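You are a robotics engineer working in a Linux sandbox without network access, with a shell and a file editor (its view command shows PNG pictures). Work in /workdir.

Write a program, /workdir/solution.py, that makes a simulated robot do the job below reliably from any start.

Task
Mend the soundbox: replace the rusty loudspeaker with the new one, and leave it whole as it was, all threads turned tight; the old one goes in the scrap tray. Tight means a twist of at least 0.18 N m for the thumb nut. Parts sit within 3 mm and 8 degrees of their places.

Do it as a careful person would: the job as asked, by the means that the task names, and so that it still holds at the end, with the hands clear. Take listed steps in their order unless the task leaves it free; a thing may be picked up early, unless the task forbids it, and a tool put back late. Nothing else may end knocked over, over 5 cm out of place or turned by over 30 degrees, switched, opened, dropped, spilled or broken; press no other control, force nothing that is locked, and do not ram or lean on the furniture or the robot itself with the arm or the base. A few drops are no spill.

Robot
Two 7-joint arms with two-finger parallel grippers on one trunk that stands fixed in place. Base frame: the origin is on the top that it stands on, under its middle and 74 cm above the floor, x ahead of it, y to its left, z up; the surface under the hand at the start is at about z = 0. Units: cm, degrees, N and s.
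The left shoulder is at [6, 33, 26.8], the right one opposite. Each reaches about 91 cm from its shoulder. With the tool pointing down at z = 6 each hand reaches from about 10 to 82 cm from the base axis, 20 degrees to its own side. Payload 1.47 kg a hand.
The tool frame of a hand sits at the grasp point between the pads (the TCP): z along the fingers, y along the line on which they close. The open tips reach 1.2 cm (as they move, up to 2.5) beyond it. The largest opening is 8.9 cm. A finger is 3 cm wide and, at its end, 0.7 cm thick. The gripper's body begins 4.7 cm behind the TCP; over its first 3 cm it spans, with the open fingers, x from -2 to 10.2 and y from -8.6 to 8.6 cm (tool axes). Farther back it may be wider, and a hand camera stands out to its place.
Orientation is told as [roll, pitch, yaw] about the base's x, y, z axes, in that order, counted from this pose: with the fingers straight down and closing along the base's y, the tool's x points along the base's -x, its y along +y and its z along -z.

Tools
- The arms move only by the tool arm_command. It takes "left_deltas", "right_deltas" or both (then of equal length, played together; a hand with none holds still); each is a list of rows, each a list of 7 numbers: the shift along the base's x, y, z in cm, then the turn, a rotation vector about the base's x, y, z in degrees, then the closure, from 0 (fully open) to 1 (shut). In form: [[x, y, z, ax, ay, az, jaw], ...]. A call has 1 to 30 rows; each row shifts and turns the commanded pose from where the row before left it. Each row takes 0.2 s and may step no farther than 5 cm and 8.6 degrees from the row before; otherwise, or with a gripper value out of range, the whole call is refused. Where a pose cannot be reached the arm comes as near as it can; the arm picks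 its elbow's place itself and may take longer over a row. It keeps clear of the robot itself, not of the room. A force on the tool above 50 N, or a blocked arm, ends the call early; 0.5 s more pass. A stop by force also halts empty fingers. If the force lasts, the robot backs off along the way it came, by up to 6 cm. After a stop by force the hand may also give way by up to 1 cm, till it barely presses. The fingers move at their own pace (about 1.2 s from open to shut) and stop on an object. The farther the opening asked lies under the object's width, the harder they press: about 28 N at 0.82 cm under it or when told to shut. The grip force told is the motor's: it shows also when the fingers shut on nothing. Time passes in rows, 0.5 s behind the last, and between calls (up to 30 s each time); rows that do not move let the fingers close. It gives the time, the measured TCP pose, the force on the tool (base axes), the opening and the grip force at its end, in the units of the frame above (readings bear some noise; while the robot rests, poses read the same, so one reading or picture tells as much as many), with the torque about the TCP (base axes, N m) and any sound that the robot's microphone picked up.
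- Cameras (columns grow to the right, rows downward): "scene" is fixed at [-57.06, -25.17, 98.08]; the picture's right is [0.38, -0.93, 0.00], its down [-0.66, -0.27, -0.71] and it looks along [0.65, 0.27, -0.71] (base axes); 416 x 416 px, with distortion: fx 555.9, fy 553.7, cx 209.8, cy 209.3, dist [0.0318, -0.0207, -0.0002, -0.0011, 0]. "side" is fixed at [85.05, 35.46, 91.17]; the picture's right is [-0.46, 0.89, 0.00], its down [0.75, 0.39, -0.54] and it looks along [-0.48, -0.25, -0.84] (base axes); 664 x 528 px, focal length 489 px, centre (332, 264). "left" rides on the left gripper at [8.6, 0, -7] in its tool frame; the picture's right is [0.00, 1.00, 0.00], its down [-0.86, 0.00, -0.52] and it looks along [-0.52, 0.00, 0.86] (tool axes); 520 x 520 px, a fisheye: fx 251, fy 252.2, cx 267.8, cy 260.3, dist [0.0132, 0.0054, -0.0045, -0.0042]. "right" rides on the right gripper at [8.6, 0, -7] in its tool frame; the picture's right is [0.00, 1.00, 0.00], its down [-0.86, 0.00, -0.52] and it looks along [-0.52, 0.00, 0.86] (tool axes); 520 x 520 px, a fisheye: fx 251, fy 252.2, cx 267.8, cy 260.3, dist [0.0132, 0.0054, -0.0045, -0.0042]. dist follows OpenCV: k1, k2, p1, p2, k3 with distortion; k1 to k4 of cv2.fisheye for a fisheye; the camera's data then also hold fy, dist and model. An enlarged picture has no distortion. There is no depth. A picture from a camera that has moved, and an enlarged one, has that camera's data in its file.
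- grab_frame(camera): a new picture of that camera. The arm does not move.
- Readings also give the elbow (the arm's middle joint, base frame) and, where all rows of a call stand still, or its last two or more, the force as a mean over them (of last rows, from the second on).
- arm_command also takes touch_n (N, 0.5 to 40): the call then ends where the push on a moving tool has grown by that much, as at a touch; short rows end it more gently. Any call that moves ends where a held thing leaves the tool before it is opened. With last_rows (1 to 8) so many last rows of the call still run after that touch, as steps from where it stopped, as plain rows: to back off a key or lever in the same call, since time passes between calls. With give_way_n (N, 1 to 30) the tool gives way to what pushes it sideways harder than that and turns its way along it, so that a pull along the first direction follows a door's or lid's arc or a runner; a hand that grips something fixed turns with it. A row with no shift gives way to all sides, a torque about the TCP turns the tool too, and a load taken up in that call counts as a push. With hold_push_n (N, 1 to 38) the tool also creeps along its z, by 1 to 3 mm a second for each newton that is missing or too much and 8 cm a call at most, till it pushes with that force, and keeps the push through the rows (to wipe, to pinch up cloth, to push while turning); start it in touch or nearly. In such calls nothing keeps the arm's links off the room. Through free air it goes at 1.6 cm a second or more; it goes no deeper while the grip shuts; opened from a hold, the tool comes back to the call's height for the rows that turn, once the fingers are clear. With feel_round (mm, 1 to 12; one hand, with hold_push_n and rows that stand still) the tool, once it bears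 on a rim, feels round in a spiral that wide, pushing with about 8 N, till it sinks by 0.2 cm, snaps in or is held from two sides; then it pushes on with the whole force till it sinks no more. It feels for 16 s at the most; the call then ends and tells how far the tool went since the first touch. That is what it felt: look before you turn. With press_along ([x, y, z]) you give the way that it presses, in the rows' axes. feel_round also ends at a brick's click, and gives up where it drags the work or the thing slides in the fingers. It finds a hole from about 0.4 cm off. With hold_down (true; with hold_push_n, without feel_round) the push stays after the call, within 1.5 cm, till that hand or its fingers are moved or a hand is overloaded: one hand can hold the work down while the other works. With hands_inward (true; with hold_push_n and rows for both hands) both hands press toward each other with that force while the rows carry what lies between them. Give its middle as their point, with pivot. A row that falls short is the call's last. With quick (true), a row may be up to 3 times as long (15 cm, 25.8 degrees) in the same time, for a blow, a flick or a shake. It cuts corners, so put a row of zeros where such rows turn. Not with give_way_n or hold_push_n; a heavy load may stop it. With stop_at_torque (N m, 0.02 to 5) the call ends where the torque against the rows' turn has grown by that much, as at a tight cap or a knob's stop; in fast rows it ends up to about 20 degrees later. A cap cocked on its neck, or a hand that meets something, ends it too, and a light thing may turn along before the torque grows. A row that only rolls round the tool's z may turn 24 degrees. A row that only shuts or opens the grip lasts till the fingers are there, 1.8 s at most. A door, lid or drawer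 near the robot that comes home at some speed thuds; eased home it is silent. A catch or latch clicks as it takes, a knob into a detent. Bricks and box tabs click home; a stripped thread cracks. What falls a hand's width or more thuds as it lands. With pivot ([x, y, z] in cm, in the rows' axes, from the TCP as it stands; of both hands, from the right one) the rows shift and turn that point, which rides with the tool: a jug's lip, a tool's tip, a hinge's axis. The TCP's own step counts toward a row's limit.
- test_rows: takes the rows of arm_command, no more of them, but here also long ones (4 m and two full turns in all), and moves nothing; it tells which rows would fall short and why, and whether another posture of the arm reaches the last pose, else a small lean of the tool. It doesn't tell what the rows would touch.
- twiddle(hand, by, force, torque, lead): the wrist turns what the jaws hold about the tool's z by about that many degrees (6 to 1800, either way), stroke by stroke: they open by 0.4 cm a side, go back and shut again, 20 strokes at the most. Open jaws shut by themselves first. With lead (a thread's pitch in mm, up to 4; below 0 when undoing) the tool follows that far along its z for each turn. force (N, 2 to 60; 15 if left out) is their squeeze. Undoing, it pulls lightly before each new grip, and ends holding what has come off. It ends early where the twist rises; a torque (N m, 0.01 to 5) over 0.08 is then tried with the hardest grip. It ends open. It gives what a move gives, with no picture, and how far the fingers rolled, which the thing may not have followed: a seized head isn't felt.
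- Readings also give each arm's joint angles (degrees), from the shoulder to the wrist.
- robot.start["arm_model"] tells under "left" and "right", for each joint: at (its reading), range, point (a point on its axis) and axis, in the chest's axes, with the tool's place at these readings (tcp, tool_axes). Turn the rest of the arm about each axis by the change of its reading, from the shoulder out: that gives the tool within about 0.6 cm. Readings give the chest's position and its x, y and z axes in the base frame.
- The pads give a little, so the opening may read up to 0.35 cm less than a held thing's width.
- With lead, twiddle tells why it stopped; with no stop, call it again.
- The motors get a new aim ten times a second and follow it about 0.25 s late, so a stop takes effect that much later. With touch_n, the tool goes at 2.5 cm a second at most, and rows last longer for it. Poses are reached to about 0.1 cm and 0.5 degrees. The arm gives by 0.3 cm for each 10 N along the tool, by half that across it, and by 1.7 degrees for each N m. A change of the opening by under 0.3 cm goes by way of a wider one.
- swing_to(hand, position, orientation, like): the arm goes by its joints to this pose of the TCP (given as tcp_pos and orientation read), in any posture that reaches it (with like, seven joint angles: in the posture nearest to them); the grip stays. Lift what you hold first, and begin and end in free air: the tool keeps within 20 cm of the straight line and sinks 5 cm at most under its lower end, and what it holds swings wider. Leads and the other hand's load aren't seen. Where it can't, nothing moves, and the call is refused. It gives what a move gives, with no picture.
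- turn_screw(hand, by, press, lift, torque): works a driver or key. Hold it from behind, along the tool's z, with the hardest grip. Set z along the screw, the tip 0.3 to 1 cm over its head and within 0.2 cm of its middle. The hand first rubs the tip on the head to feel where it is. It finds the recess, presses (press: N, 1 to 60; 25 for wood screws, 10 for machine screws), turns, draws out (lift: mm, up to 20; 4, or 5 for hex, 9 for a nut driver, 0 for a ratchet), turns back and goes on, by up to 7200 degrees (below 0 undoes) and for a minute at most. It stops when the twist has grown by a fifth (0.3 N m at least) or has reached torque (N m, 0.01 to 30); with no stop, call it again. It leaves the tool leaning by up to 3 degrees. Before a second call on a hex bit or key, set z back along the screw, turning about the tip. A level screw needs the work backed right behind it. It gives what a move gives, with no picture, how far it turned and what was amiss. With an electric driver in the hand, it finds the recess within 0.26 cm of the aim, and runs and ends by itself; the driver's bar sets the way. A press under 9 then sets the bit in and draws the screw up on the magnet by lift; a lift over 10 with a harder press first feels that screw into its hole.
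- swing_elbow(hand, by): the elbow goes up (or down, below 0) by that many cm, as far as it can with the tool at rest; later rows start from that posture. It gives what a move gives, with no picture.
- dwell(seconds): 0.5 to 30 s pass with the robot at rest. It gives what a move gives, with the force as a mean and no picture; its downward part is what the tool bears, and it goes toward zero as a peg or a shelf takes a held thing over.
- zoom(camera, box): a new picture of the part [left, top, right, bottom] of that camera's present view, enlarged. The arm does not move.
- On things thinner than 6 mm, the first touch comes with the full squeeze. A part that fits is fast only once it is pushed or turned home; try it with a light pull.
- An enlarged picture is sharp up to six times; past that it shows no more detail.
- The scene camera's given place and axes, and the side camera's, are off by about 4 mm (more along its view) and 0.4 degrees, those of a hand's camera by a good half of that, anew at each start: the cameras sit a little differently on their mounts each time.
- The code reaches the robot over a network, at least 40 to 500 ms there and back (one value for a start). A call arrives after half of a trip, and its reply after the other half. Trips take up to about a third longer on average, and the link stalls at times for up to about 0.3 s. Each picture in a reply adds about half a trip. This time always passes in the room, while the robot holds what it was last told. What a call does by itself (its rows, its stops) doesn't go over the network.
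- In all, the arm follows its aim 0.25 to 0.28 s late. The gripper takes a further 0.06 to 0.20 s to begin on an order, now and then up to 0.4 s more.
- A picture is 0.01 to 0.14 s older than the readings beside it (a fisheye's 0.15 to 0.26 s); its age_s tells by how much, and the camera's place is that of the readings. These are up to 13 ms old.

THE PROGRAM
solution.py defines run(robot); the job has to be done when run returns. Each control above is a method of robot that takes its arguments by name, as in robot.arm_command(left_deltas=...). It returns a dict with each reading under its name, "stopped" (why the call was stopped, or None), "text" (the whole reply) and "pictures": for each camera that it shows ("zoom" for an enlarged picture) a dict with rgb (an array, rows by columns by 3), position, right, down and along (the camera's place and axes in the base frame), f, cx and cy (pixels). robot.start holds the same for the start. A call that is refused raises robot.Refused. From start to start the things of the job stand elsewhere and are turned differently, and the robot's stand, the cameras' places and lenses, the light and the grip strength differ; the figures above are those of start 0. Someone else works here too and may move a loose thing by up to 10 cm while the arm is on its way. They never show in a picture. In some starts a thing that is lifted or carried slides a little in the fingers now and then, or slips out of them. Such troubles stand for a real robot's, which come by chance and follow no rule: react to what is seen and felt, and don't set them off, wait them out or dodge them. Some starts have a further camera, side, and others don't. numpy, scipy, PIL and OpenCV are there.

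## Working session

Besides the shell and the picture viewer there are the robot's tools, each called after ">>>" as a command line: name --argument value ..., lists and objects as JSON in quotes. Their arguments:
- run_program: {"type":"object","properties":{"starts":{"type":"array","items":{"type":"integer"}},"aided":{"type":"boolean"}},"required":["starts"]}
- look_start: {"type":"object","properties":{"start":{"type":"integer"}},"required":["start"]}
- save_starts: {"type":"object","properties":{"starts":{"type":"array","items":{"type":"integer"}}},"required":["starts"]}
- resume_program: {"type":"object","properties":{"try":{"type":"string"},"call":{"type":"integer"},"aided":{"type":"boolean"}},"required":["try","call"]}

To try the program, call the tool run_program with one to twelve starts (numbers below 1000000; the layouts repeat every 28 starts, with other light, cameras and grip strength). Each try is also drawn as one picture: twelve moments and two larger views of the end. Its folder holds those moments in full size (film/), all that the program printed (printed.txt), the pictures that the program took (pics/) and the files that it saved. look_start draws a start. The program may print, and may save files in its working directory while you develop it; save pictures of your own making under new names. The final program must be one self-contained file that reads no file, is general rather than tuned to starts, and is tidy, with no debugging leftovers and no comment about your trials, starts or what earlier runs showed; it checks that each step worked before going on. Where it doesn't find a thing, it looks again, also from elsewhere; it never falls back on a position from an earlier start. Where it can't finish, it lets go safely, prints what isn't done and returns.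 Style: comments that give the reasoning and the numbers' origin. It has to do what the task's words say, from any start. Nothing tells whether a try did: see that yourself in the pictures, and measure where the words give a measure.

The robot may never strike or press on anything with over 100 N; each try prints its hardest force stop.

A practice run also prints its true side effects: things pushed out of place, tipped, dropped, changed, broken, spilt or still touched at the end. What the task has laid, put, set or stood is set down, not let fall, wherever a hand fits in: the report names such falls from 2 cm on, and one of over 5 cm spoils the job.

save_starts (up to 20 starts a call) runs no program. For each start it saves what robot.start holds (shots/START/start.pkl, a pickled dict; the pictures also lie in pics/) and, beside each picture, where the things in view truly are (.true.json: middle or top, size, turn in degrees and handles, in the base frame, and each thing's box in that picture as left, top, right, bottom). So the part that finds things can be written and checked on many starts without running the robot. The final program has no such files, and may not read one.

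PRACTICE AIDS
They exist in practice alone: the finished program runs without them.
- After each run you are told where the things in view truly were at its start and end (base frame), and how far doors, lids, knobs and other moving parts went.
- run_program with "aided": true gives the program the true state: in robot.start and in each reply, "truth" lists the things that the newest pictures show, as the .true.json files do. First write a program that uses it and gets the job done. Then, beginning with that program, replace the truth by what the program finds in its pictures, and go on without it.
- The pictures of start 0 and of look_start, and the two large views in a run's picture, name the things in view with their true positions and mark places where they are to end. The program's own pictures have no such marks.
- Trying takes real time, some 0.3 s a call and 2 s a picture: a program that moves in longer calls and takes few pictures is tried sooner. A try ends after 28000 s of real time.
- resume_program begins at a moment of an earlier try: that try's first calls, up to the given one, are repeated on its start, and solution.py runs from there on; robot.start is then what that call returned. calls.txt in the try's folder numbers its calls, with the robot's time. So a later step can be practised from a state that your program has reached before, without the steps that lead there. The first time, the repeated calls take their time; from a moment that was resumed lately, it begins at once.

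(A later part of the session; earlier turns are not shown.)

```bash
cd /workdir; cat src/e_job.py
```

```text
# ---------------------------------------------------------------------------------------------------------------------
# Seeing
# ---------------------------------------------------------------------------------------------------------------------

HIGH = 39.0  # a TCP height that clears the leaflet (26.5) with a part in the hand
CLEAR = STUD_TOP + 2.5  # the height at which fingertips and carried parts pass over the work
GOOD_EDGES = 0.62  # a thing in plain view shows over 0.7 of its edges, a wrong guess seldom over 0.5


class Bench:
    """The robot at its table: what is where, and how to look at it and get to it."""

    def __init__(self, robot):
        self.robot, self.readings = robot, dict(robot.start)
        self.arms = {name: Arm(robot, self.readings, name) for name in ("left", "right")}
        self.arm = self.arms["left"]
        self.panel, self.tray, self.cover, self.strap = make_panel(), make_tray(), make_cover(), make_strap()
        self.old, self.new = make_speaker("rusty loudspeaker", "rust"), make_speaker("new loudspeaker", "brass")
        self.nuts = [make_nut(), make_nut()]
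        self.things = [self.panel, self.tray, self.cover, self.strap, self.old, self.new, *self.nuts]
        # The parts on the panel, each with its place in the panel's axes.
        self.built = {part: pose((0, 0, part.seat)) for part in (self.old, self.strap, self.cover)}
        self.built.update({nut: pose((x, 0, nut.seat)) for nut, x in zip(self.nuts, (STUD_X, -STUD_X))})
        self.carried, self.held = None, None  # the part in the hand, and its pose in the hand's axes
        self.blocked = []

        views = {name: View(picture) for name, picture in robot.start["pictures"].items()}
        self.table_colours = {name: view.table_colour for name, view in views.items()}
        # The room is open right behind the robot, where the cameras are, and where the hands start.
        free = [(-25, 45), (-25, -45), *(view.eye[:2] for view in views.values())]
        free += [arm.pose[:2, 3] + 7 * heading(angle) for arm in self.arms.values() for angle in range(0, 360, 45)]
        self.table = Table(free)
        for name, view in views.items():
            self.table.add(self.mounted(view, name))

    @property
    def other_arm(self):
        return self.arms["right" if self.arm.name == "left" else "left"]

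    def mounted(self, view, camera):
        """Gives a hand camera's view its calibration and its fingers. The TCP's reading is truer than its told place."""
        if camera in self.arms:
            arm = self.arms[camera]
            view.hand = view.camera @ inv(CAMERA_MOUNT)
            view.hand[:3, 3] = arm.pose[:3, 3]
            view.camera, view.focal = view.hand @ arm.mount, view.focal * arm.focal_share
            view.screens = [(hand_shape(arm.gap), view.hand)]
        return view

    def wide(self, camera):
        picture = self.robot.grab_frame(camera=camera)["pictures"][camera]
        view = self.mounted(View(picture, self.table_colours[camera]), camera)
        self.table.add(view)
        return view

    def enlarged(self, points, camera=None):
        """An enlarged picture that takes in the points, or None where most of them are out of that camera's field."""
        camera = camera or self.arm.name
        lens = View(self.robot.start["pictures"][camera], self.table_colours[camera])
        if camera in self.arms:
            lens.camera = self.arms[camera].pose @ self.arms[camera].mount
        if not lens.inside(lens.project(points.mean(0)), 25) or lens.inside(lens.project(points)).mean() < 0.5:
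            return None
        # The enlargement is a flat picture that spans the box's corners; 45 degrees off the axis it grows too coarse.
        local = apply(inv(lens.camera), points)
        flat = local[:, :2] / np.maximum(local[:, 2:], 1)
        limit = max(1.0, abs(flat.mean(0)).max() + 0.4)
        flat = np.clip(flat, -limit, limit)
        middle, half = (flat.min(0) + flat.max(0)) / 2, max(np.ptp(flat, axis=0).max() / 2, 0.09)
        corners = lens.project(apply(lens.camera, np.c_[rectangle(2 * half, 2 * half, *middle), np.ones(4)]), limit=1.4)
        size = lens.rgb.shape[1::-1]
        box = np.r_[np.clip(np.sort(corners, axis=0)[1], 0, size), np.clip(np.sort(corners, axis=0)[2], 0, size)]
        picture = self.robot.zoom(camera=camera, box=box.tolist())
        return self.mounted(View(picture["pictures"]["zoom"], self.table_colours[camera]), camera)

    def screens(self, thing, T):
        """What may hide a thing at the pose T: the part in the hand, and what is built on the panel."""
        screens = [(self.carried, self.arm.pose @ self.held)] if self.carried not in (None, thing) else []
        panel = T if thing is self.panel else self.panel.pose
        if panel is not None:
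            screens += [(part, panel @ place) for part, place in self.built.items() if part is not thing]
            screens += [(self.panel, panel)] * (thing is not self.panel)
        return screens

    def note(self, thing, T):
        """Keeps a thing's new pose, with the same end first as before."""
        if thing.pose is not None:
            T = T @ pose(yaw=round((yaw_of(thing.pose) - yaw_of(T)) / thing.symmetry) * thing.symmetry)
        thing.pose = T
        if thing is self.panel:
            for part, place in self.built.items():
                part.pose = T @ place

    def recognise(self, thing, view, guesses, freedom):
        """Fits a thing in a picture, and keeps its pose if edges and colours both bear it out."""
        screens = self.screens(thing, guesses[0])
        T, edges = best_fit(view, thing, guesses, freedom, screens)
        colours = colour_score(view, thing, T, self.screens(thing, T))
        log_fit(self, view, thing, T, edges, colours)  #DBG
        if edges < GOOD_EDGES or colours < 0.6:
            return False
        if not thing.width:
            # It stands on the table: slide it there along the line of sight.
            ray = view.eye - T[:3, 3]
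            T = fit([view], thing, pose(T[:3, 3] - ray * T[2, 3] / ray[2], yaw_of(T)), ON_TABLE, screens, (3, 2))[0]
        self.note(thing, T)
        return True

    def check(self, thing, view=None):
        """Looks whether a thing is about where it should be, and measures it there."""
        view = view or self.enlarged(thing.corners(thing.pose, 1.2))
        freedom = FLAT if thing in (self.panel, self.tray) else (0.6, 0.6, 0.2, 2, 2, 8) if thing in self.nuts else LOOSE
        shifts = [(0, 0), (0.6, 0), (-0.6, 0), (0, 0.6), (0, -0.6)]
        guesses = [thing.pose @ pose((x, y, 0), yaw) for x, y in shifts for yaw in (0, 15)[:1 + (thing in self.nuts)]]
        return view is not None and self.recognise(thing, view, guesses, freedom)

    def spot(self, thing, view, camera):
        """Seeks a thing in a wide picture, and enlarges the likeliest places to make sure."""
        near, radius = ((35, 0), 62) if thing.pose is None else (thing.pose[:3, 3], 40)
        found = search(view, thing, near, radius)
        if self.panel.pose is not None and thing.width:
            # A part that has slipped may have come to lie on the work.
            top = max([self.panel.size[2]] + [part.seat + min(part.size[2], 4.5) for part in self.built if part.seat < thing.seat])
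            found += search(view, thing, self.panel.pose[:3, 3], 10, top, 2)
        twins = [nut.pose for nut in self.nuts if thing in self.nuts and nut is not thing and nut.pose is not None]
        ranked = []
        for score, T in found:
            if all(norm(T[:2, 3] - twin[:2, 3]) > 2 for twin in twins):
                guesses = leanings(view, thing, T)[::3] if thing.width else [T]
                ranked.append((score + best_fit(view, thing, guesses, LOOSE if thing.width else FLAT, self.screens(thing, T))[1] / 2, T))
        for _, T in sorted(ranked, key=lambda entry: -entry[0])[:2]:
            close = self.enlarged(thing.corners(T, 3), camera)
            if close is None:
                continue
            for _, T in search(close, thing, T[:3, 3], 3, T[2, 3], 1):
                turned = [T @ pose(yaw=yaw) for yaw in (0, 7, -7)]
                if thing.width and self.recognise(thing, close, leanings(close, thing, T) + turned, LOOSE):
                    return True
                if not thing.width and self.recognise(thing, close, turned, FLAT):
                    return True
        return False

    def find(self, things, arms):
        """Looks for things through every camera, and then from new viewpoints with the given arms."""
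        missing, unseen = list(things), norm(self.table.points[..., :2] - (25, 0), axis=2) < 60
        cameras = sorted(self.table_colours, key=lambda name: (name != self.arm.name, name not in self.arms))
        for _ in range(7):
            for camera in cameras:
                view = self.wide(camera)
                missing = [thing for thing in missing if not self.spot(thing, view, camera)]
                if not missing:
                    return
                if camera in self.arms:
                    unseen &= ~self.table.in_sight(view, 40)
            cameras = [self.change_viewpoint(arms, unseen).name]
        raise Setback(f"the {missing[0].name} is nowhere to be seen")

    def change_viewpoint(self, arms, unseen):
        """Takes one of the hands to the safe pose that shows most of what is unseen; returns its arm."""
        lens, options = View(self.robot.start["pictures"]["left"], np.zeros(3)), []
        cells = self.table.points[unseen & ndimage.binary_fill_holes(ndimage.binary_dilation(self.table.bare, iterations=8))][::7]
        for arm, bearing, distance, roll in product(arms, range(-90, 91, 18), (26, 36, 48), (-110, -55, 0, 55, 110)):
            goal = arm.from_polar(bearing, distance, HIGH, roll)
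            if arm.clearance(goal, self.table) > 1:
                lens.camera = goal @ CAMERA_MOUNT
                steep = norm(cells[:, :2] - lens.eye[:2], axis=1) < 0.8 * lens.eye[2]
                options.append(((steep & (lens.project(cells)[:, 1] < 340) & lens.sees(cells)).sum(), arm, goal))
        for arm in arms:
            arm.rise(HIGH)
        for _, arm, goal in sorted(options, key=lambda option: -option[0])[:25]:
            if arm.can([goal]):
                arm.move(goal)
                return arm
        raise Setback("there is no safe place to look from")

    # -----------------------------------------------------------------------------------------------------------------
    # Getting about
    # -----------------------------------------------------------------------------------------------------------------

    def awkwardness(self, T, arm=None):
        """0 for an easy hand pose; it grows with the roll, near the ends of the reach, near walls and over the studs."""
        arm = arm or self.arm
        _, distance, roll = arm.polar(T)
        cost = (roll / 130) ** 4 + max(0, 24 - distance) / 4 + max(0, distance - 62) / 6
        cost += max(0, -arm.clearance(raised(T, 8), self.table)) / 2
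        if T[2, 3] < 6:
            # The gripper's body, from 4.7 over the TCP, reaches out on the camera's side.
            body = apply(inv(self.panel.pose) @ T, [-6, 0, 0])
            cost += max(0, 10 - math.hypot(max(abs(body[0]) - 7.3, 0), body[1])) / 3
        return cost

    def make_way(self, sites):
        """Parks the idle arm high, clear of the walls, and far from the lines along which the other one reaches."""
        idle, options = self.other_arm, []
        reach = np.concatenate([np.linspace(self.arm.shoulder, site[:2], 12) for site in sites])
        for bearing, distance, roll in product(range(-90, 91, 10), (23, 28, 34, 42), (-100, -50, 0, 50, 100)):
            goal = idle.from_polar(bearing, distance, HIGH + 9, roll)
            if idle.clearance(goal, self.table) > 1:
                room = min(norm(reach - point[:2], axis=1).min() for point in (goal[:, 3], (goal @ CAMERA_MOUNT)[:, 3]))
                options.append((min(room, 34) - 0.05 * norm(goal[:2, 3] - idle.pose[:2, 3]) - 0.005 * abs(roll - idle.roll), goal))
        for _, goal in sorted(options, key=lambda option: -option[0])[:20]:
            if idle.can([goal]):
                idle.move(goal)
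                return

    def travel_height(self):
        lowest = self.carried.corners(self.held)[:, 2].min() if self.carried else 0
        return CLEAR + max(2.5, -lowest)

    def go(self, options):
        """Goes over the work to the first of some (hover, goal) poses that the arm can reach; returns that pair."""
        arm = self.arm
        for second_round in (False, True):
            for (hover, goal), bulge in product(options, (0, 7)):
                near = norm(hover[:2, 3] - arm.pose[:2, 3]) < 1.5
                z = max(hover[2, 3], arm.pose[2, 3] if near or arm.pose[2, 3] > 26 else self.travel_height())
                arm.rise(z)
                way = [at_height(hover, z), hover]
                if arm.can([*way, goal], bulge):
                    arm.move(*way, bulge=bulge)
                    return hover, goal
            if not second_round:
                self.make_way([arm.pose[:, 3], self.panel.pose[:, 3], options[0][1][:, 3]])
        raise Setback("the place is out of reach")

    def begin(self):
        """Finds the work, chooses the arm for it, and calibrates that arm's camera."""
        for arm in self.arms.values():
            arm.rise(HIGH)
            # The wrists start near the end of their roll, where the elbow would swing out to make up for it.
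            bearing, distance, _ = arm.polar(arm.pose)
            arm.straighten(arm.from_polar(bearing, distance - 3, arm.pose[2, 3], np.clip(arm.roll, -120, 120)))
        self.find([self.panel, self.new, self.tray], list(self.arms.values()))
        sites = [thing.pose[:, 3] for thing in (*self.nuts, self.new, self.tray)]

        def unfitness(arm):
            distances = np.array([norm(site[:2] - arm.shoulder) for site in sites])
            return (np.maximum(20 - distances, 0) * 4 + np.maximum(distances - 55, 0)).sum() + distances.mean() / 10

        self.arm = min(self.arms.values(), key=unfitness)
        self.make_way(sites)
        for _ in range(3):
            if self.calibrate():
                return
        raise Setback("the hand camera could not be calibrated")

    def view_panel(self, roll=None, shift=0.0, z=19.0):
        """Brings the camera over the panel, from where all its outline shows, and measures it; returns the picture."""
        for _ in range(3):
            middle = pose([*self.panel.pose[:2, 3], z], yaw_of(self.panel.pose))
            if roll is None:
                poses = sorted((middle, middle @ pose(yaw=180)), key=self.awkwardness)
            else:
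                poses = [self.arm.from_polar(*self.arm.polar(middle)[:2], z, share * roll) for share in (1, 0.5, 0)]
            self.go([(T @ pose((x, y, 0)),) * 2 for T in poses for x, y in ((4, shift), (0, 0))])
            view = self.enlarged(self.panel.corners(self.panel.pose, 0.5))
            if self.check(self.panel, view):
                return view
            self.find([self.panel], [self.arm])
        raise Setback("the panel could not be measured")

    def calibrate(self):
        """The camera sits some mm off its told place. Its true mount is the one with which all views of the box agree."""
        arm, seen = self.arm, []
        sense = 1 if arm.roll > 0 else -1
        for roll, shift, z in ((85, 0, 29), (85, 0, 16), (30, 4, 16), (-30, -4, 16), (-85, 0, 19)):
            view = self.view_panel(sense * roll, shift, z)
            # Each view is first fitted freely on its own, to find out which edge is which.
            for thing in (self.panel, self.cover):
                screens = self.screens(thing, thing.pose)
                T, _ = fit([view], thing, thing.pose, (0.5, 0.5, 0.5, 0.5, 0.5, 2), screens, (10, 6, 4, 3, 2))
                seen.append((thing, Edges(view, thing, T, screens, 8).match(2), view.focal / arm.focal_share))

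        def misfit(x):
            panel = self.panel.pose @ pose((x[7], x[8], 0), x[9])
            poses = {self.panel: panel, self.cover: panel @ pose((x[10], x[11], self.cover.seat), x[12])}
            errors = [x[:7] / [0.3, 0.3, 0.5, 0.3, 0.3, 0.3, 0.005]]
            for thing, edges, focal in seen:
                edges.view.focal = focal * (1 + x[6])
                errors.append(edges.misfit(poses[thing], edges.view.hand @ CAMERA_MOUNT @ nudge(x[:6])) * edges.trust ** 0.5)
            return np.concatenate(errors)

        result = least_squares(misfit, np.zeros(13), loss="soft_l1", x_scale=[1] * 6 + [0.01] + [1] * 6, max_nfev=30)
        log("calibration", r2(result.x[:6]), round(result.x[6], 4), r2(result.x[7:]), np.percentile(abs(result.fun), 85).round(2))  #DBG
        # The views disagree if the box was moved in between.
        if np.percentile(abs(result.fun), 85) > 1.5:
            return False
        arm.mount, arm.focal_share = CAMERA_MOUNT @ nudge(result.x[:6]), 1 + result.x[6]
        self.note(self.panel, self.panel.pose @ pose((*result.x[7:9], 0), result.x[9]))
        return True
```

```bash
cd /workdir; cat src/f_work.py src/z_dbg.py
```

```text
# ---------------------------------------------------------------------------------------------------------------------
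# The job
# ---------------------------------------------------------------------------------------------------------------------

PITCH = 0.8  # of the nuts' thread, in mm
TIGHT = 0.26  # N m; 0.18 is asked for, and the wrist's reading is good to about 0.04
THREAD_LENGTH = 0.45  # a nut drops freely down its stud till it is this far over its seat

# Where to aim next when a part lands on the studs' tips: again at the middle, then on ever wider rings around it.
AIMS = [(0, 0)] * 3 + [tuple(radius * heading(angle + turn)) for radius, turn in ((0.07, 0), (0.12, 45), (0.17, 0), (0.23, 45))
                       for angle in (0, 180, 90, 270)]


class Mender(Bench):
    """Takes the soundbox apart and builds it up again with one hand, looking before and after each step."""

    def __init__(self, robot):
        super().__init__(robot)
        self.places = dict(self.built)
        self.places[self.new] = self.places[self.old]
        self.label = None

    def steps(self):
        """What is to be done, in the order of the leaflet: (what it is for, how, with which part)."""
        return [("take off the", self.put_aside, part) for part in (*self.nuts, self.cover, self.strap)] + [
            ("scrap the", self.scrap, self.old)] + [
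            ("fit the", self.build_in, part) for part in (self.new, self.strap, self.cover, *self.nuts)]

    # -----------------------------------------------------------------------------------------------------------------
    # Taking hold
    # -----------------------------------------------------------------------------------------------------------------

    def grips(self, part):
        """The hand poses that hold a part across its width, the handiest first."""
        middle = part.pose @ pose((0, 0, part.grip))
        if part in self.built or tilt_of(middle) < 3:
            middle = pose(middle[:3, 3], yaw_of(self.panel.pose if part in self.built and part in self.nuts else middle))
        turns = range(0, 360, 180 if part in self.built else part.symmetry)

        def cost(grip):
            if part in self.built or part is self.old or part in self.nuts:
                return self.awkwardness(grip)
            return self.awkwardness(grip) + min(cost for cost, _ in self.seats(part, inv(grip) @ part.pose))

        return sorted((middle @ pose(yaw=turn) for turn in turns), key=cost)

    def seats(self, part, held):
        """The ways a held part can go on the panel, as (cost, place), the best first. As it was before is preferred."""
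        options = []
        for turn in range(0, 360, part.symmetry):
            place = self.places[part] @ pose(yaw=turn)
            hand = self.panel.pose @ place @ inv(held)
            # The panel is measured best with the camera over its middle line.
            askew = abs(wrap(yaw_of(hand) - yaw_of(self.panel.pose), 180)) / 20
            options.append((self.awkwardness(hand) + (askew if part in self.nuts else 1.2 * (turn > 0)), place))
        return sorted(options, key=lambda option: option[0])

    def approach(self, part):
        """Brings the open fingers down around a part, following it if it has been moved."""
        arm = self.arm
        for _ in range(4):
            if part in self.built:
                self.view_panel()
            _, grip = self.go([(grip @ pose((0, 0, 7 if part in self.built else 10)), grip) for grip in self.grips(part)])
            arm.spread(part.width + 2.2)
            offset = inv(part.pose) @ grip
            for height in (2.5, 0):
                expected = part.pose
                view = self.enlarged(part.corners(part.pose, 1.2))
                if not self.check(part, view):
                    arm.rise(self.travel_height() + 4)
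                    self.find([self.panel] * (part in self.built) + [part], [arm])
                    break
                if norm(part.pose[:3, 3] - expected[:3, 3]) > 1.5:
                    break
                if height and part in (self.old, self.new):
                    self.read_label(part, view)
                grip = part.pose @ offset if part not in self.nuts else pose(part.pose[:3, 3] - expected[:3, 3]) @ grip
                if part in self.built or tilt_of(grip) < 3:
                    grip = pose(grip[:3, 3], yaw_of(grip))
                if arm.move(grip @ pose((0, 0, height)), step=0.5 if height else 0.25, touch_n=5):
                    break
            else:
                arm.settle(grip, 0.07)
                return
        raise Setback(f"the fingers could not get around the {part.name}")

    def read_label(self, speaker, view):
        """Nothing but the label on its magnet tells a speaker's ends apart; the new one is turned like the old one."""
        x, y = np.meshgrid(np.linspace(-1.2, 1.2, 48), np.linspace(-0.5, 0.5, 20))
        light = view.at(view.project(apply(speaker.pose, np.dstack([x, y, 0 * x + speaker.size[2]]))), view.tints)[..., 2]
        label = cv2.GaussianBlur(light, (0, 0), 0.8) - cv2.GaussianBlur(light, (0, 0), 3)
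        if speaker is self.old:
            self.label = label if self.label is None else self.label
        elif self.label is not None:
            alike = [cv2.matchTemplate(turned, self.label[2:-2, 2:-2], cv2.TM_CCOEFF_NORMED).max() for turned in (label, label[::-1, ::-1].copy())]
            log("   label", r2(alike))  #DBG
            self.places[speaker] = self.places[self.old] @ pose(yaw=180 * int(np.argmax(alike)))

    def take(self, part):
        """Picks up a part from wherever it is, and lifts it clear of the work."""
        if self.carried is part:
            return
        self.approach(part)
        arm, held = self.arm, inv(self.arm.pose) @ part.pose
        if part in self.nuts and part in self.built and not self.turn_nut(-1, "come off"):
            raise Setback("the thumb nut did not come off")
        arm.spread(0)
        if abs(arm.gap - part.width) > 0.4:
            arm.spread(part.width + 2.2)
            raise Setback(f"the fingers missed the {part.name}")
        held[1, 3] = 0
        self.carried, self.held = part, held
        self.built.pop(part, None)
        if arm.rise(self.travel_height(), touch_n=15):
            raise Setback(f"the {part.name} is stuck")
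        self.measure_hold()

    def measure_hold(self):
        """Makes sure that the part is still in the hand, and finds how it sits there. It can slide along the pads."""
        part, arm = self.carried, self.arm
        if arm.gap < part.width - 0.6:
            raise Setback(f"the {part.name} has slipped out of the fingers")
        T = arm.pose @ self.held
        view = self.enlarged(part.corners(T, 0.6))
        slides = [(0, 0, 0)] + [(x, z, 0) for x in (-0.8, -0.4, 0, 0.4, 0.8) for z in (0, -0.5) if x or z]
        slides += [(0, 0, pitch) for pitch in (-14, -7, 7, 14)] * (part not in self.nuts)
        guesses = [arm.pose @ nudge([x, 0, z, 0, pitch, 0]) @ self.held for x, z, pitch in slides]
        freedom = (0.5, 0.15, 0.4, 1, 5, 2)
        if part in self.nuts:
            guesses, freedom = [T @ pose(yaw=yaw) for T in guesses for yaw in (0, 15)], (0.4, 0.4, 0.15, 1.5, 1.5, 8)
        T, edges = best_fit(view, part, guesses, freedom, [(self.panel, self.panel.pose)])
        log_fit(self, view, part, T, edges, tag="held")  #DBG
        log("   held", r2(six_of(inv(view.hand) @ T)))  #DBG
        if edges < 0.45:
            raise Setback(f"the {part.name} can't be made out in the hand")
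        self.held = inv(view.hand) @ T
        part.pose = T

    def let_go(self):
        part, arm = self.carried, self.arm
        part.pose, self.carried = arm.pose @ self.held, None
        arm.spread(part.width + 1.6)

    def turn_nut(self, sense, goal):
        """Turns the nut between the fingers on (1) or off (-1); returns whether it ended with the goal's words."""
        # A call lasts for about three turns, and the thread has between six and seven.
        for _ in range(5):
            stopped = self.arm.call("twiddle", hand=self.arm.name, by=1800 * sense, lead=PITCH * sense,
                                    **({"torque": TIGHT} if sense > 0 else {}))
            if goal in stopped or "hold nothing" in stopped or "twist" in stopped or "limit" in stopped:
                break
        return goal in stopped

    # -----------------------------------------------------------------------------------------------------------------
    # Setting down
    # -----------------------------------------------------------------------------------------------------------------

    def set_down(self, targets):
        """Lowers the part in the hand at the first of the target poses that can be reached, till it rests, and lets go."""
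        arm, part = self.arm, self.carried
        hands = [T @ inv(self.held) for T in targets]
        _, hand = self.go([(at_height(hand, self.travel_height()), hand) for hand in hands])
        target = hand @ self.held
        self.measure_hold()
        if part in self.nuts:
            target = pose(target[:3, 3], yaw_of(part.pose))
        hand = target @ inv(self.held)
        if not arm.move(at_height(hand, arm.pose[2, 3]), raised(hand, 0.7), step=0.5, touch_n=4):
            arm.move(raised(hand, -0.25), step=0.1, touch_n=2.5)
        if arm.pose[2, 3] > hand[2, 3] + 0.45:
            self.blocked.append(target[:2, 3])
            raise Setback(f"something is in the way under the {part.name}")
        if arm.gap < part.width - 0.6:
            raise Setback(f"the {part.name} has slipped out of the fingers")
        self.let_go()
        arm.rise(hand[2, 3] + 10)
        if not self.check(part):
            self.find([part], [arm])

    def free_spots(self, part):
        """Poses on bare table for the part in the hand: with room for the hand, in easy reach, near the panel."""
        lying = [thing for thing in self.things if thing not in self.built and thing is not part]
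        room = self.table.distances([thing for thing in lying if thing in (self.panel, self.tray, self.new, self.cover)])
        distance = norm(self.table.points[..., :2] - self.arm.shoulder, axis=2)
        cells = np.argwhere((room > 4) & (distance > 20) & (distance < 68))
        cells = cells[(cells % 2 == 0).all(1)]
        xy, rows, options = self.table.points[tuple(cells.T)][:, :2], np.linspace(-1, 1, 5)[:, None], []
        others = np.concatenate([apply(thing.pose, rows * [thing.size[0] / 2 - 1, 0, 0])[:, :2] for thing in lying]
                                + [[spot] for spot in self.blocked] + [[self.other_arm.pose[:2, 3]]])
        cost = np.maximum(10 - room[tuple(cells.T)], 0) / 2 + norm(xy - self.panel.pose[:2, 3], axis=1) / 15
        cost += np.maximum(22 - norm(xy - self.other_arm.pose[:2, 3], axis=1), 0) / 4 + np.maximum(15 - norm(xy, axis=1), 0) / 2
        cost += np.maximum(8 - norm(xy[:, None] - others, axis=2).min(1), 0)
        for index in np.argsort(cost)[:150]:
            for roll in (-90, -60, -30, 0, 30, 60, 90):
                hand = self.arm.from_polar(*self.arm.polar(pose((*xy[index], 0)))[:2], part.grip, roll)
                T = pose((*xy[index], 0), yaw_of(hand @ self.held))
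                line = apply(T, rows * [part.size[0] / 2 - 1, 0, 0])[:, :2]
                around = ndimage.map_coordinates(room, (line - self.table.points[0, 0, :2]).T, order=1).min()
                around = min(around, norm(line[:, None] - others, axis=2).min() - 3) - part.size[1] / 2
                if around > 1:
                    options.append((cost[index] + max(0, 3.5 - around) + self.awkwardness(hand), T))
        return [T for _, T in sorted(options, key=lambda option: option[0])[:120:10]]

    def put_aside(self, part):
        self.take(part)
        self.wide(self.arm.name)
        spots = self.free_spots(part)
        if not spots:
            self.change_viewpoint([self.arm], ~self.table.bare)
            raise Setback(f"there is no room for the {part.name}")
        self.set_down(spots)

    def scrap(self, part):
        """Lays the old speaker in the tray. The tray is measured from beside it, where the speaker does not hide it."""
        self.take(part)
        for _ in range(3):
            targets = [self.tray.pose @ pose((x, y, 0.4), turn + skew) for turn in (0, 180)
                       for x, y, skew in [(0, 0, 0), (1.5, 1.5, 0), (1.5, -1.5, 0), (-1.5, 1.5, 0), (-1.5, -1.5, 0), (0, 0, 22), (0, 0, -22)]]
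            targets.sort(key=lambda T: round(self.awkwardness(T @ inv(self.held)), 0))
            hands = [T @ inv(self.held) for T in targets]
            self.go([(at_height(hand @ pose((x, 0, 0)), self.travel_height() + 1), hand) for hand in hands for x in (6, 0)])
            expected = self.tray.pose
            if not self.check(self.tray):
                self.find([self.tray], [self.arm])
            elif norm(self.tray.pose[:2, 3] - expected[:2, 3]) < 1.5:
                break
        self.set_down([self.tray.pose @ inv(expected) @ T for T in targets])
        if not self.is_scrapped():
            raise Setback(f"the {part.name} is not in the tray")

    def is_scrapped(self):
        return (abs(self.old.corners(inv(self.tray.pose) @ self.old.pose)[:4]) < (10, 6.5, 2)).all()

    # -----------------------------------------------------------------------------------------------------------------
    # Building in
    # -----------------------------------------------------------------------------------------------------------------

    def onto_studs(self, part):
        """Lowers the part in the hand over the studs and down to its seat; returns its place on the panel."""
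        arm, tips = self.arm, STUD_TOP - part.plate - part.seat
        self.view_panel(z=self.travel_height() + 2)
        places = [place for _, place in self.seats(part, self.held)]
        hands = [self.panel.pose @ place @ inv(self.held) for place in places]
        _, chosen = self.go([(at_height(hand, self.travel_height()), hand) for hand in hands])
        place = next(place for place, hand in zip(places, hands) if hand is chosen)

        def hand(height, aim=(0, 0)):
            return self.panel.pose @ pose((*aim, height)) @ place @ inv(self.held)

        for aim in AIMS:
            self.measure_hold()
            if part in self.nuts:
                place = pose(place[:3, 3], yaw_of(inv(self.panel.pose) @ part.pose))
            if not self.check(self.panel) or norm(hand(0)[:2, 3] - arm.pose[:2, 3]) > 3:
                raise Setback("the panel is not where it was")
            clear = at_height(hand(0, aim), max(arm.pose[2, 3], hand(tips + 0.8)[2, 3]))
            if not arm.move(clear, hand(tips + 0.25, aim), step=0.5, touch_n=5):
                arm.settle(hand(tips + 0.25, aim), 0.04)
                touched = arm.move(hand(tips - 0.6, aim), step=0.1, touch_n=3)
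                log("   AIM", part.name, r2(aim), "off", r2(six_of(inv(hand(tips)) @ arm.pose)), touched)  #DBG
                if arm.pose[2, 3] < hand(tips - 0.35)[2, 3]:
                    break
            arm.rise(hand(tips + 1.2)[2, 3])
        else:
            raise Setback(f"the {part.name} does not go over the studs")

        rest = THREAD_LENGTH if part in self.nuts else 0
        for _ in range(5):
            # A stud that rubs in its hole may end a move early.
            if arm.pose[2, 3] > hand(rest + 0.8)[2, 3] and arm.move(hand(rest + 0.5, aim), step=0.4, touch_n=7):
                continue
            arm.move(hand(rest - 0.25, aim), step=0.1, touch_n=4)
            log("   SEAT", part.name, r2(six_of(inv(hand(rest)) @ arm.pose)))  #DBG
            if arm.pose[2, 3] < hand(rest + 0.2)[2, 3]:
                return place
        raise Setback(f"the {part.name} does not go down to its seat")

    def build_in(self, part):
        if not (part in self.built and self.is_seated(part)):
            self.take(part)
            self.built[part] = self.onto_studs(part)
        if part in self.nuts:
            if self.carried is None:
                self.approach(part)
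            self.carried = None
            tight = self.turn_nut(1, "rose to the torque")
            self.arm.spread(part.width + 1.6)
            if not tight:
                raise Setback("the thumb nut did not come tight")
        elif self.carried:
            self.let_go()
        self.arm.rise(CLEAR + 4)
        if not self.is_seated(part):
            raise Setback(f"the {part.name} does not sit in its place")

    def is_seated(self, part):
        """Looks whether a part lies in its place on the panel, well within the 3 mm and 8 degrees allowed."""
        view = self.view_panel()
        if not (self.check(part, view) or self.check(part)):
            return False
        error = inv(self.panel.pose @ self.built[part]) @ part.pose
        log("   SEATED", part.name, r2(six_of(error)))  #DBG
        return norm(error[:2, 3]) < 0.25 and abs(error[2, 3]) < 0.25 and tilt_of(error) < 4

    # -----------------------------------------------------------------------------------------------------------------
    # When something goes wrong
    # -----------------------------------------------------------------------------------------------------------------

    def recover(self):
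        """Gets the hand clear of the work, and looks for the part that it held if that is gone."""
        part, arm = self.carried, self.arm
        if part is not None and arm.gap < part.width - 0.6:
            part.pose, self.carried = pose((*arm.pose[:2, 3], 0), yaw_of(part.pose)), None
            arm.rise(CLEAR + 8)
            arm.spread(8.85)
            self.find([part], [arm])
        arm.rise(self.travel_height())

    def withdraw(self):
        """Lays down what is still in the hand, and lifts the hand away from the work."""
        try:
            if self.carried is not None:
                self.put_aside(self.carried)
        except (Setback, self.robot.Refused) as trouble:
            print(f"The hand could not be emptied: {trouble}.")
        self.arm.rise(30)


def run(robot):
    mender = Mender(robot)
    steps = [("find the", lambda _: mender.begin(), mender.panel), *mender.steps()]
    for index, (verb, action, part) in enumerate(steps):
        log("STEP", verb, part.name)  #DBG
        for attempt in range(6):
            try:
                if attempt:
                    mender.recover()
                action(part)
                break
            except (Setback, robot.Refused) as trouble:
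                print(f"Trying to {verb} {part.name}: {trouble}.")
                log("SETBACK", trouble)  #DBG
        else:
            print("Not done: " + "; ".join(f"{verb} {part.name}" for verb, _, part in steps[index:]) + ".")
            break
    else:
        print("The soundbox is mended.")
    mender.withdraw()
#DBGFILE
import json
LOG = []
def log(*a):
    with open("log.txt", "a") as f:
        f.write(" ".join(map(str, a)) + "\n")
def r2(x): return "[" + " ".join(f"{v:.2f}" for v in x) + "]"
def log_call(arm, control, arguments, reply):
    n = arm.name
    extra = {k: v for k, v in arguments.items() if k in ("touch_n", "by", "torque", "feel_round")}
    known = ("stops so far", "stopped", "time", "left", "right", "chest", "head")
    more = [x[:160] for x in reply["text"].split("\n") if not x.startswith(known)]
    log(f"{reply['time']:.0f}", n[0], control[:3], len(arguments.get(n + "_deltas", [])), extra or "", r2(reply[n + "_tcp_pos"]), reply[n + "_orientation"], "F", reply[n + "_wrist_force"],
        "gap", reply[n + "_finger_gap"], "j", round(reply[n + "_joint angles"][2]), round(reply[n + "_joint angles"][6]), (reply["stopped"] or "")[:110], more or "")
def log_test(arm, goals, reply):
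    if "every row is in reach" not in reply["text"]:
        log("   cannot", arm.name, r2(goals[-1][:3, 3]), round(arm.polar(goals[-1])[2]), reply["text"][:200].replace("\n", " "))
COUNT = [0]
def log_fit(bench, view, thing, T, edges, colours=0, tag=""):
    COUNT[0] += 1
    log("   fit", COUNT[0], tag, thing.name, r2(T[:3, 3]), f"yaw {yaw_of(T):.1f} tilt {tilt_of(T):.1f} edges {edges:.2f} col {colours:.2f}")
    im = np.ascontiguousarray(view.rgb[:, :, ::-1]).astype("u1")
    e = Edges(view, thing, T, bench.screens(thing, T))
    if len(e.points):
        e.match(2)
        for p, m, o in zip(e.pixels, e.matched, e.offset):
            cv2.circle(im, (int(p[0] * 8), int(p[1] * 8)), 6, (0, 255, 0) if m and abs(o) < 1.2 else (255, 0, 255), -1, cv2.LINE_AA, 3)
    cv2.putText(im, f"{COUNT[0]} {tag} {thing.name} {edges:.2f} {colours:.2f}", (5, 40), 0, .7, (0, 255, 255), 2)
    cv2.imwrite(f"fit{COUNT[0]:03d}.jpg", im)
    import pickle
    keep = {k: v for k, v in view.__dict__.items() if k not in ("rgb", "tints", "screens")}
    pickle.dump((keep, cv2.imencode(".png", view.rgb.astype("u1"))[1], thing.name, T, bench.arm.gap, bench.held, bench.panel.pose, [(p.name, q) for p, q in bench.built.items()], bench.carried and bench.carried.name), open(f"fit{COUNT[0]:03d}.pkl", "wb"))
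```

```bash
cd /workdir; cut -c1-170 runs/015_start12/log.txt | tail -n +25 | head -50; cat fits.py; cat ed.py
```

```text
38 r arm 7  [22.42 -15.94 15.96] [-0.1, 0.0, -39.1] F [-0.3, -0.2, -0.1] gap 8.91 j -8 -89  
   fit 10  panel [19.25 -13.24 -0.40] yaw 125.9 tilt 0.1 edges 0.85 col 0.67
42 r arm 10  [23.01 -17.11 16.04] [-0.1, -0.1, -93.3] F [0.1, -0.6, 0.2] gap 8.91 j 2 -45  
   fit 11  panel [19.17 -13.18 -0.39] yaw 125.9 tilt 0.2 edges 0.98 col 0.68
45 r arm 10  [13.51 -11.20 15.90] [0.4, 0.3, -153.2] F [0.7, -0.1, -0.2] gap 8.91 j 30 22  
   fit 12  panel [19.24 -13.10 -0.39] yaw 125.9 tilt 0.0 edges 0.83 col 0.69
46 r arm 2  [13.68 -11.23 19.18] [0.3, 0.4, -153.1] F [0.3, -0.5, 0.4] gap 8.91 j 27 22  
49 r arm 10  [15.64 -11.14 18.96] [0.1, -0.3, 151.5] F [-0.6, 0.4, 0.1] gap 8.91 j 36 65  
   fit 13  panel [19.34 -13.11 -0.41] yaw 125.9 tilt 0.2 edges 0.83 col 0.70
calibration [0.13 0.06 -0.28 -0.37 -0.01 -0.23] -0.0061 [0.18 0.13 -0.26 0.01 -0.03 -0.00] 0.72
STEP take off the thumb nut
55 r arm 23  [21.66 -16.33 18.93] [-0.3, 0.2, -54.0] F [0.5, -0.1, 0.0] gap 8.91 j -6 -74  
   fit 14  panel [19.31 -13.23 -0.05] yaw 126.1 tilt 0.1 edges 0.78 col 0.70
58 r arm 6  [15.84 -8.33 17.03] [0.1, -0.2, -53.9] F [-0.2, 0.3, -0.3] gap 8.91 j 6 -61  
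59 r arm 1  [15.84 -8.34 17.02] [0.1, -0.2, -53.9] F [0.3, -0.3, -0.6] gap 4.86 j 6 -61  
   fit 15  thumb nut [15.86 -8.33 7.25] yaw 141.5 tilt 1.7 edges 0.60 col 0.43
61 r arm 1  [15.91 -8.41 18.05] [0.2, -0.2, -53.9] F [-0.3, 0.0, 0.2] gap 4.86 j 6 -61  
   fit 16  panel [19.38 -13.19 -0.08] yaw 126.0 tilt 0.2 edges 0.73 col 0.66
   fit 17  thumb nut [15.93 -8.33 7.17] yaw -2.3 tilt 1.7 edges 0.74 col 0.39
   fit 18  thumb nut [25.66 16.33 -0.03] yaw -7.1 tilt 0.1 edges 0.21 col 0.60
   fit 19  thumb nut [29.24 25.75 0.04] yaw 6.7 tilt 1.3 edges 0.22 col 0.83
   fit 20  thumb nut [16.09 -8.08 7.31] yaw -7.8 tilt 0.6 edges 0.78 col 0.70
64 r arm 1  [15.85 -8.52 19.01] [0.1, -0.2, -53.9] F [-0.1, -0.5, -0.5] gap 4.86 j 6 -61  
66 r arm 6  [21.68 -16.36 18.94] [0.2, 0.1, -53.9] F [-0.1, -0.3, -0.5] gap 4.86 j -6 -74  
   fit 21  panel [19.31 -13.24 -0.05] yaw 126.1 tilt 0.1 edges 0.88 col 0.69
69 r arm 6  [15.93 -8.49 17.06] [-0.1, -0.2, -54.0] F [0.5, -0.5, -0.2] gap 4.86 j 6 -61  
70 r arm 1  [15.93 -8.51 17.05] [-0.1, -0.2, -54.0] F [0.6, -0.4, -0.8] gap 4.86 j 6 -61  
   fit 22  thumb nut [15.82 -8.35 7.21] yaw 141.7 tilt 2.1 edges 0.64 col 0.43
71 r arm 1  [15.89 -8.44 18.08] [0.0, -0.2, -54.0] F [0.1, 0.1, -0.1] gap 4.86 j 5 -61  
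   fit 23  panel [19.22 -13.05 -0.12] yaw 126.0 tilt 0.1 edges 0.74 col 0.67
   fit 24  thumb nut [15.86 -8.29 7.24] yaw -4.0 tilt 3.1 edges 0.74 col 0.39
   fit 25  thumb nut [26.04 17.37 -0.02] yaw -7.0 tilt 0.4 edges 0.24 col 0.66
   fit 26  thumb nut [29.18 26.41 0.56] yaw -1.2 tilt 14.8 edges 0.26 col 0.73
   fit 27  thumb nut [16.16 -8.02 7.38] yaw -1.1 tilt 0.9 edges 0.75 col 0.70
75 r arm 1  [15.84 -8.51 18.88] [0.0, -0.2, -54.0] F [-0.3, 0.4, -0.5] gap 4.86 j 5 -61  
77 r arm 6  [21.58 -16.20 19.05] [-0.3, 0.3, -53.9] F [0.3, -1.3, 0.2] gap 4.86 j -6 -74  
   fit 28  panel [19.29 -13.16 0.02] yaw 126.1 tilt 0.2 edges 0.86 col 0.70
80 r arm 6  [16.01 -8.30 16.95] [0.0, -0.1, -54.0] F [-0.2, 0.4, 0.6] gap 4.86 j 6 -61  
81 r arm 1  [16.02 -8.32 16.95] [0.0, -0.1, -54.1] F [0.2, 0.4, 0.9] gap 4.86 j 6 -61  
   fit 29  thumb nut [15.84 -8.35 7.23] yaw 141.6 tilt 1.9 edges 0.65 col 0.43
82 r arm 1  [16.02 -8.45 18.04] [0.0, -0.1, -54.1] F [-0.4, -0.6, 0.2] gap 4.86 j 5 -61  
   fit 30  panel [19.36 -13.24 -0.17] yaw 126.0 tilt 0.2 edges 0.73 col 0.66
   fit 31  thumb nut [15.91 -8.37 7.13] yaw -2.4 tilt 1.3 edges 0.70 col 0.39
   fit 32  thumb nut [26.03 16.11 0.43] yaw -1.0 tilt 15.1 edges 0.23 col 0.61
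   fit 33  thumb nut [29.18 25.79 0.01] yaw -7.3 tilt 1.6 edges 0.23 col 0.83
   fit 34  thumb nut [16.09 -8.08 7.30] yaw -7.9 tilt 0.5 edges 0.77 col 0.70
86 r arm 1  [15.97 -8.41 19.04] [0.1, -0.1, -54.0] F [0.4, 0.0, -0.4] gap 4.86 j 5 -61  
88 r arm 6  [21.50 -16.45 19.15] [0.0, 0.2, -54.0] F [-0.1, -0.3, -0.9] gap 4.86 j -6 -74  
   fit 35  panel [19.30 -13.18 -0.01] yaw 126.1 tilt 0.2 edges 0.85 col 0.69
90 r arm 6  [15.83 -8.27 16.96] [-0.2, 0.0, -54.0] F [0.0, -0.4, -0.6] gap 4.86 j 6 -61  
import sys,glob,cv2
from dev import sheet
run=sys.argv[1]; fs=[f'runs/{run}/fit{int(n):03d}.jpg' if ':' not in n else f'runs/{run.split("_")[0]}_start{n.split(":")[0]}/fit{int(n.split(":")[1]):03d}.jpg' for n in sys.argv[2:]]
sheet([cv2.imread(f) for f in fs],min(4,len(fs)),440 if len(fs)>3 else 600)
def sub(f,*pairs):
    p='/workdir/src/'+{'a':'a_geo','b':'b_view','c':'c_things','d':'d_arm','e':'e_job','f':'f_work','z':'z_dbg'}[f]+'.py'; s=open(p).read()
    for a,b in zip(pairs[::2],pairs[1::2]):
        assert s.count(a)==1,(s.count(a),a[:80]); s=s.replace(a,b)
    open(p,'w').write(s)
def between(f,a,b,new):
    p='/workdir/src/'+{'a':'a_geo','b':'b_view','c':'c_things','d':'d_arm','e':'e_job','f':'f_work','z':'z_dbg'}[f]+'.py'; s=open(p).read()
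    assert s.count(a)==1,(s.count(a),a); i=s.index(a); j=s.index(b,i+1) if b else len(s); open(p,'w').write(s[:i]+new+s[j:])
```

```bash
cd /workdir; grep -n "STEP\|SETBACK" runs/015_start0/log.txt; awk '/STEP fit the new/{f=1} f' runs/015_start0/log.txt | head -50 | cut -c1-170
```

```text
1:STEP find the panel
22:STEP take off the thumb nut
50:STEP take off the thumb nut
163:STEP take off the rear cover
186:STEP take off the clamp strap
210:STEP scrap the rusty loudspeaker
236:STEP fit the new loudspeaker
259:SETBACK the panel is not where it was
267:SETBACK the panel is not where it was
275:SETBACK the panel is not where it was
283:SETBACK the panel is not where it was
291:SETBACK the panel is not where it was
299:SETBACK the panel is not where it was
STEP fit the new loudspeaker
874 l arm 30  [63.22 34.58 14.59] [-20.9, -0.1, -136.3] F [0.4, -0.2, 0.0] gap 5.2 j -43 36  
875 l arm 1  [63.22 34.59 14.57] [-20.9, -0.1, -136.3] F [-0.3, -0.3, -0.2] gap 5.82 j -43 36  
   fit 103  new loudspeaker [59.87 38.06 0.99] yaw 43.5 tilt 20.7 edges 0.90 col 0.89
   label [0.94 0.42]
880 l arm 17 {'touch_n': 5} [61.48 36.31 7.53] [-20.9, -0.1, -136.3] F [-0.3, 0.4, 0.6] gap 5.82 j -42 35  
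   fit 104  new loudspeaker [59.83 38.04 0.96] yaw 43.5 tilt 20.6 edges 0.88 col 0.79
884 l arm 12 {'touch_n': 5} [60.92 37.02 4.89] [-20.5, -0.2, -136.3] F [-0.6, -0.9, -0.3] gap 5.82 j -41 34  
885 l arm 2  [60.87 36.89 5.05] [-20.2, 0.3, -136.8] F [0.3, 0.5, 0.6] gap 5.82 j -41 34  
886 l arm 1  [60.83 36.99 5.02] [-20.9, 0.0, -136.2] F [-0.8, -0.8, -0.2] gap 5.82 j -41 34  
887 l arm 1  [60.85 36.89 4.90] [-20.5, -0.3, -136.8] F [1.0, -0.6, 0.1] gap 5.82 j -41 34  
888 l arm 1  [60.86 36.93 4.95] [-20.7, -0.1, -136.6] F [1.0, -0.6, 0.1] gap 5.82 j -41 34  
890 l arm 1  [60.86 36.95 4.98] [-20.7, -0.2, -136.6] F [-0.5, 0.1, -0.3] gap 3.59 j -41 34  
895 l arm 5 {'touch_n': 15} [60.90 36.98 15.83] [-20.7, -0.2, -136.6] F [-0.6, -0.4, -0.7] gap 3.59 j -45 34  
   fit 105 held new loudspeaker [59.81 38.11 11.77] yaw 43.5 tilt 20.5 edges 0.92 col 0.00
   held [0.01 -0.03 -4.35 0.14 0.24 -179.97]
897 l arm 1  [60.81 36.98 17.79] [-20.7, -0.1, -136.6] F [-0.6, 0.2, -1.3] gap 3.59 j -46 34  
902 l arm 22  [39.24 16.56 17.80] [0.0, 0.0, 76.7] F [0.0, 0.5, -1.7] gap 3.59 j -30 -68  
   fit 106  panel [38.21 12.65 0.00] yaw 76.5 tilt 0.1 edges 0.83 col 0.72
909 l arm 26  [38.33 12.67 15.94] [-0.2, 0.0, -103.7] F [0.1, -0.2, -1.0] gap 3.59 j -4 109  
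   fit 107 held new loudspeaker [38.28 12.70 11.61] yaw 76.3 tilt 0.2 edges 0.96 col 0.00
   held [-0.02 -0.04 -4.33 -0.05 0.09 -179.99]
   fit 108  panel [38.17 12.68 0.02] yaw 76.5 tilt 0.1 edges 0.78 col 0.57
SETBACK the panel is not where it was
911 l arm 1  [38.29 12.74 17.87] [-0.2, 0.0, -103.8] F [-0.4, -0.3, -1.4] gap 3.59 j -4 109  
918 l arm 26  [39.27 16.58 17.83] [-0.1, 0.1, 76.9] F [-0.2, 0.0, -1.6] gap 3.59 j -30 -68  
   fit 109  panel [38.18 12.66 0.01] yaw 76.5 tilt 0.1 edges 0.84 col 0.72
925 l arm 26  [38.30 12.74 15.93] [-0.1, -0.2, -103.8] F [0.5, 0.3, -0.3] gap 3.59 j -4 109  
   fit 110 held new loudspeaker [38.26 12.76 11.61] yaw 76.2 tilt 0.2 edges 0.96 col 0.00
   held [-0.02 -0.04 -4.32 -0.06 0.11 -179.98]
   fit 111  panel [38.16 12.71 0.01] yaw 76.5 tilt 0.1 edges 0.78 col 0.57
SETBACK the panel is not where it was
927 l arm 1  [38.31 12.68 17.81] [-0.1, -0.1, -103.9] F [0.1, -0.2, -1.9] gap 3.59 j -7 110  
933 l arm 26  [39.03 16.58 17.83] [0.1, -0.1, 76.7] F [-1.3, -0.2, -1.6] gap 3.59 j -32 -67  
   fit 112  panel [38.21 12.66 0.00] yaw 76.5 tilt 0.1 edges 0.82 col 0.74
940 l arm 26  [38.33 12.70 15.91] [-0.1, 0.2, -103.8] F [0.5, 0.6, -1.0] gap 3.59 j -6 110  
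   fit 113 held new loudspeaker [38.29 12.75 11.59] yaw 76.3 tilt 0.4 edges 0.96 col 0.00
   held [-0.02 -0.04 -4.32 -0.05 0.10 -179.99]
   fit 114  panel [38.16 12.71 0.02] yaw 76.5 tilt 0.1 edges 0.79 col 0.58
SETBACK the panel is not where it was
942 l arm 1  [38.30 12.70 17.81] [-0.1, 0.2, -103.8] F [-0.1, 0.0, -0.8] gap 3.59 j -6 110  
949 l arm 26  [39.25 16.50 17.81] [0.1, -0.2, 76.9] F [-0.2, -0.2, -1.1] gap 3.59 j -32 -67  
   fit 115  panel [38.19 12.66 0.04] yaw 76.5 tilt 0.1 edges 0.79 col 0.72
956 l arm 26  [38.30 12.71 15.83] [-0.2, 0.0, -103.6] F [-0.9, -0.7, -1.2] gap 3.59 j -9 110  
   fit 116 held new loudspeaker [38.26 12.74 11.51] yaw 76.5 tilt 0.3 edges 0.95 col 0.00
   held [-0.02 -0.04 -4.32 -0.07 0.09 -179.99]
   fit 117  panel [38.17 12.70 0.01] yaw 76.5 tilt 0.1 edges 0.78 col 0.57
SETBACK the panel is not where it was
958 l arm 1  [38.36 12.70 17.93] [-0.1, 0.0, -103.6] F [-0.5, 0.8, -0.6] gap 3.59 j -9 110  
964 l arm 26  [39.03 16.51 17.90] [0.1, -0.1, 76.5] F [0.3, 0.3, -1.1] gap 3.59 j -34 -66  
```

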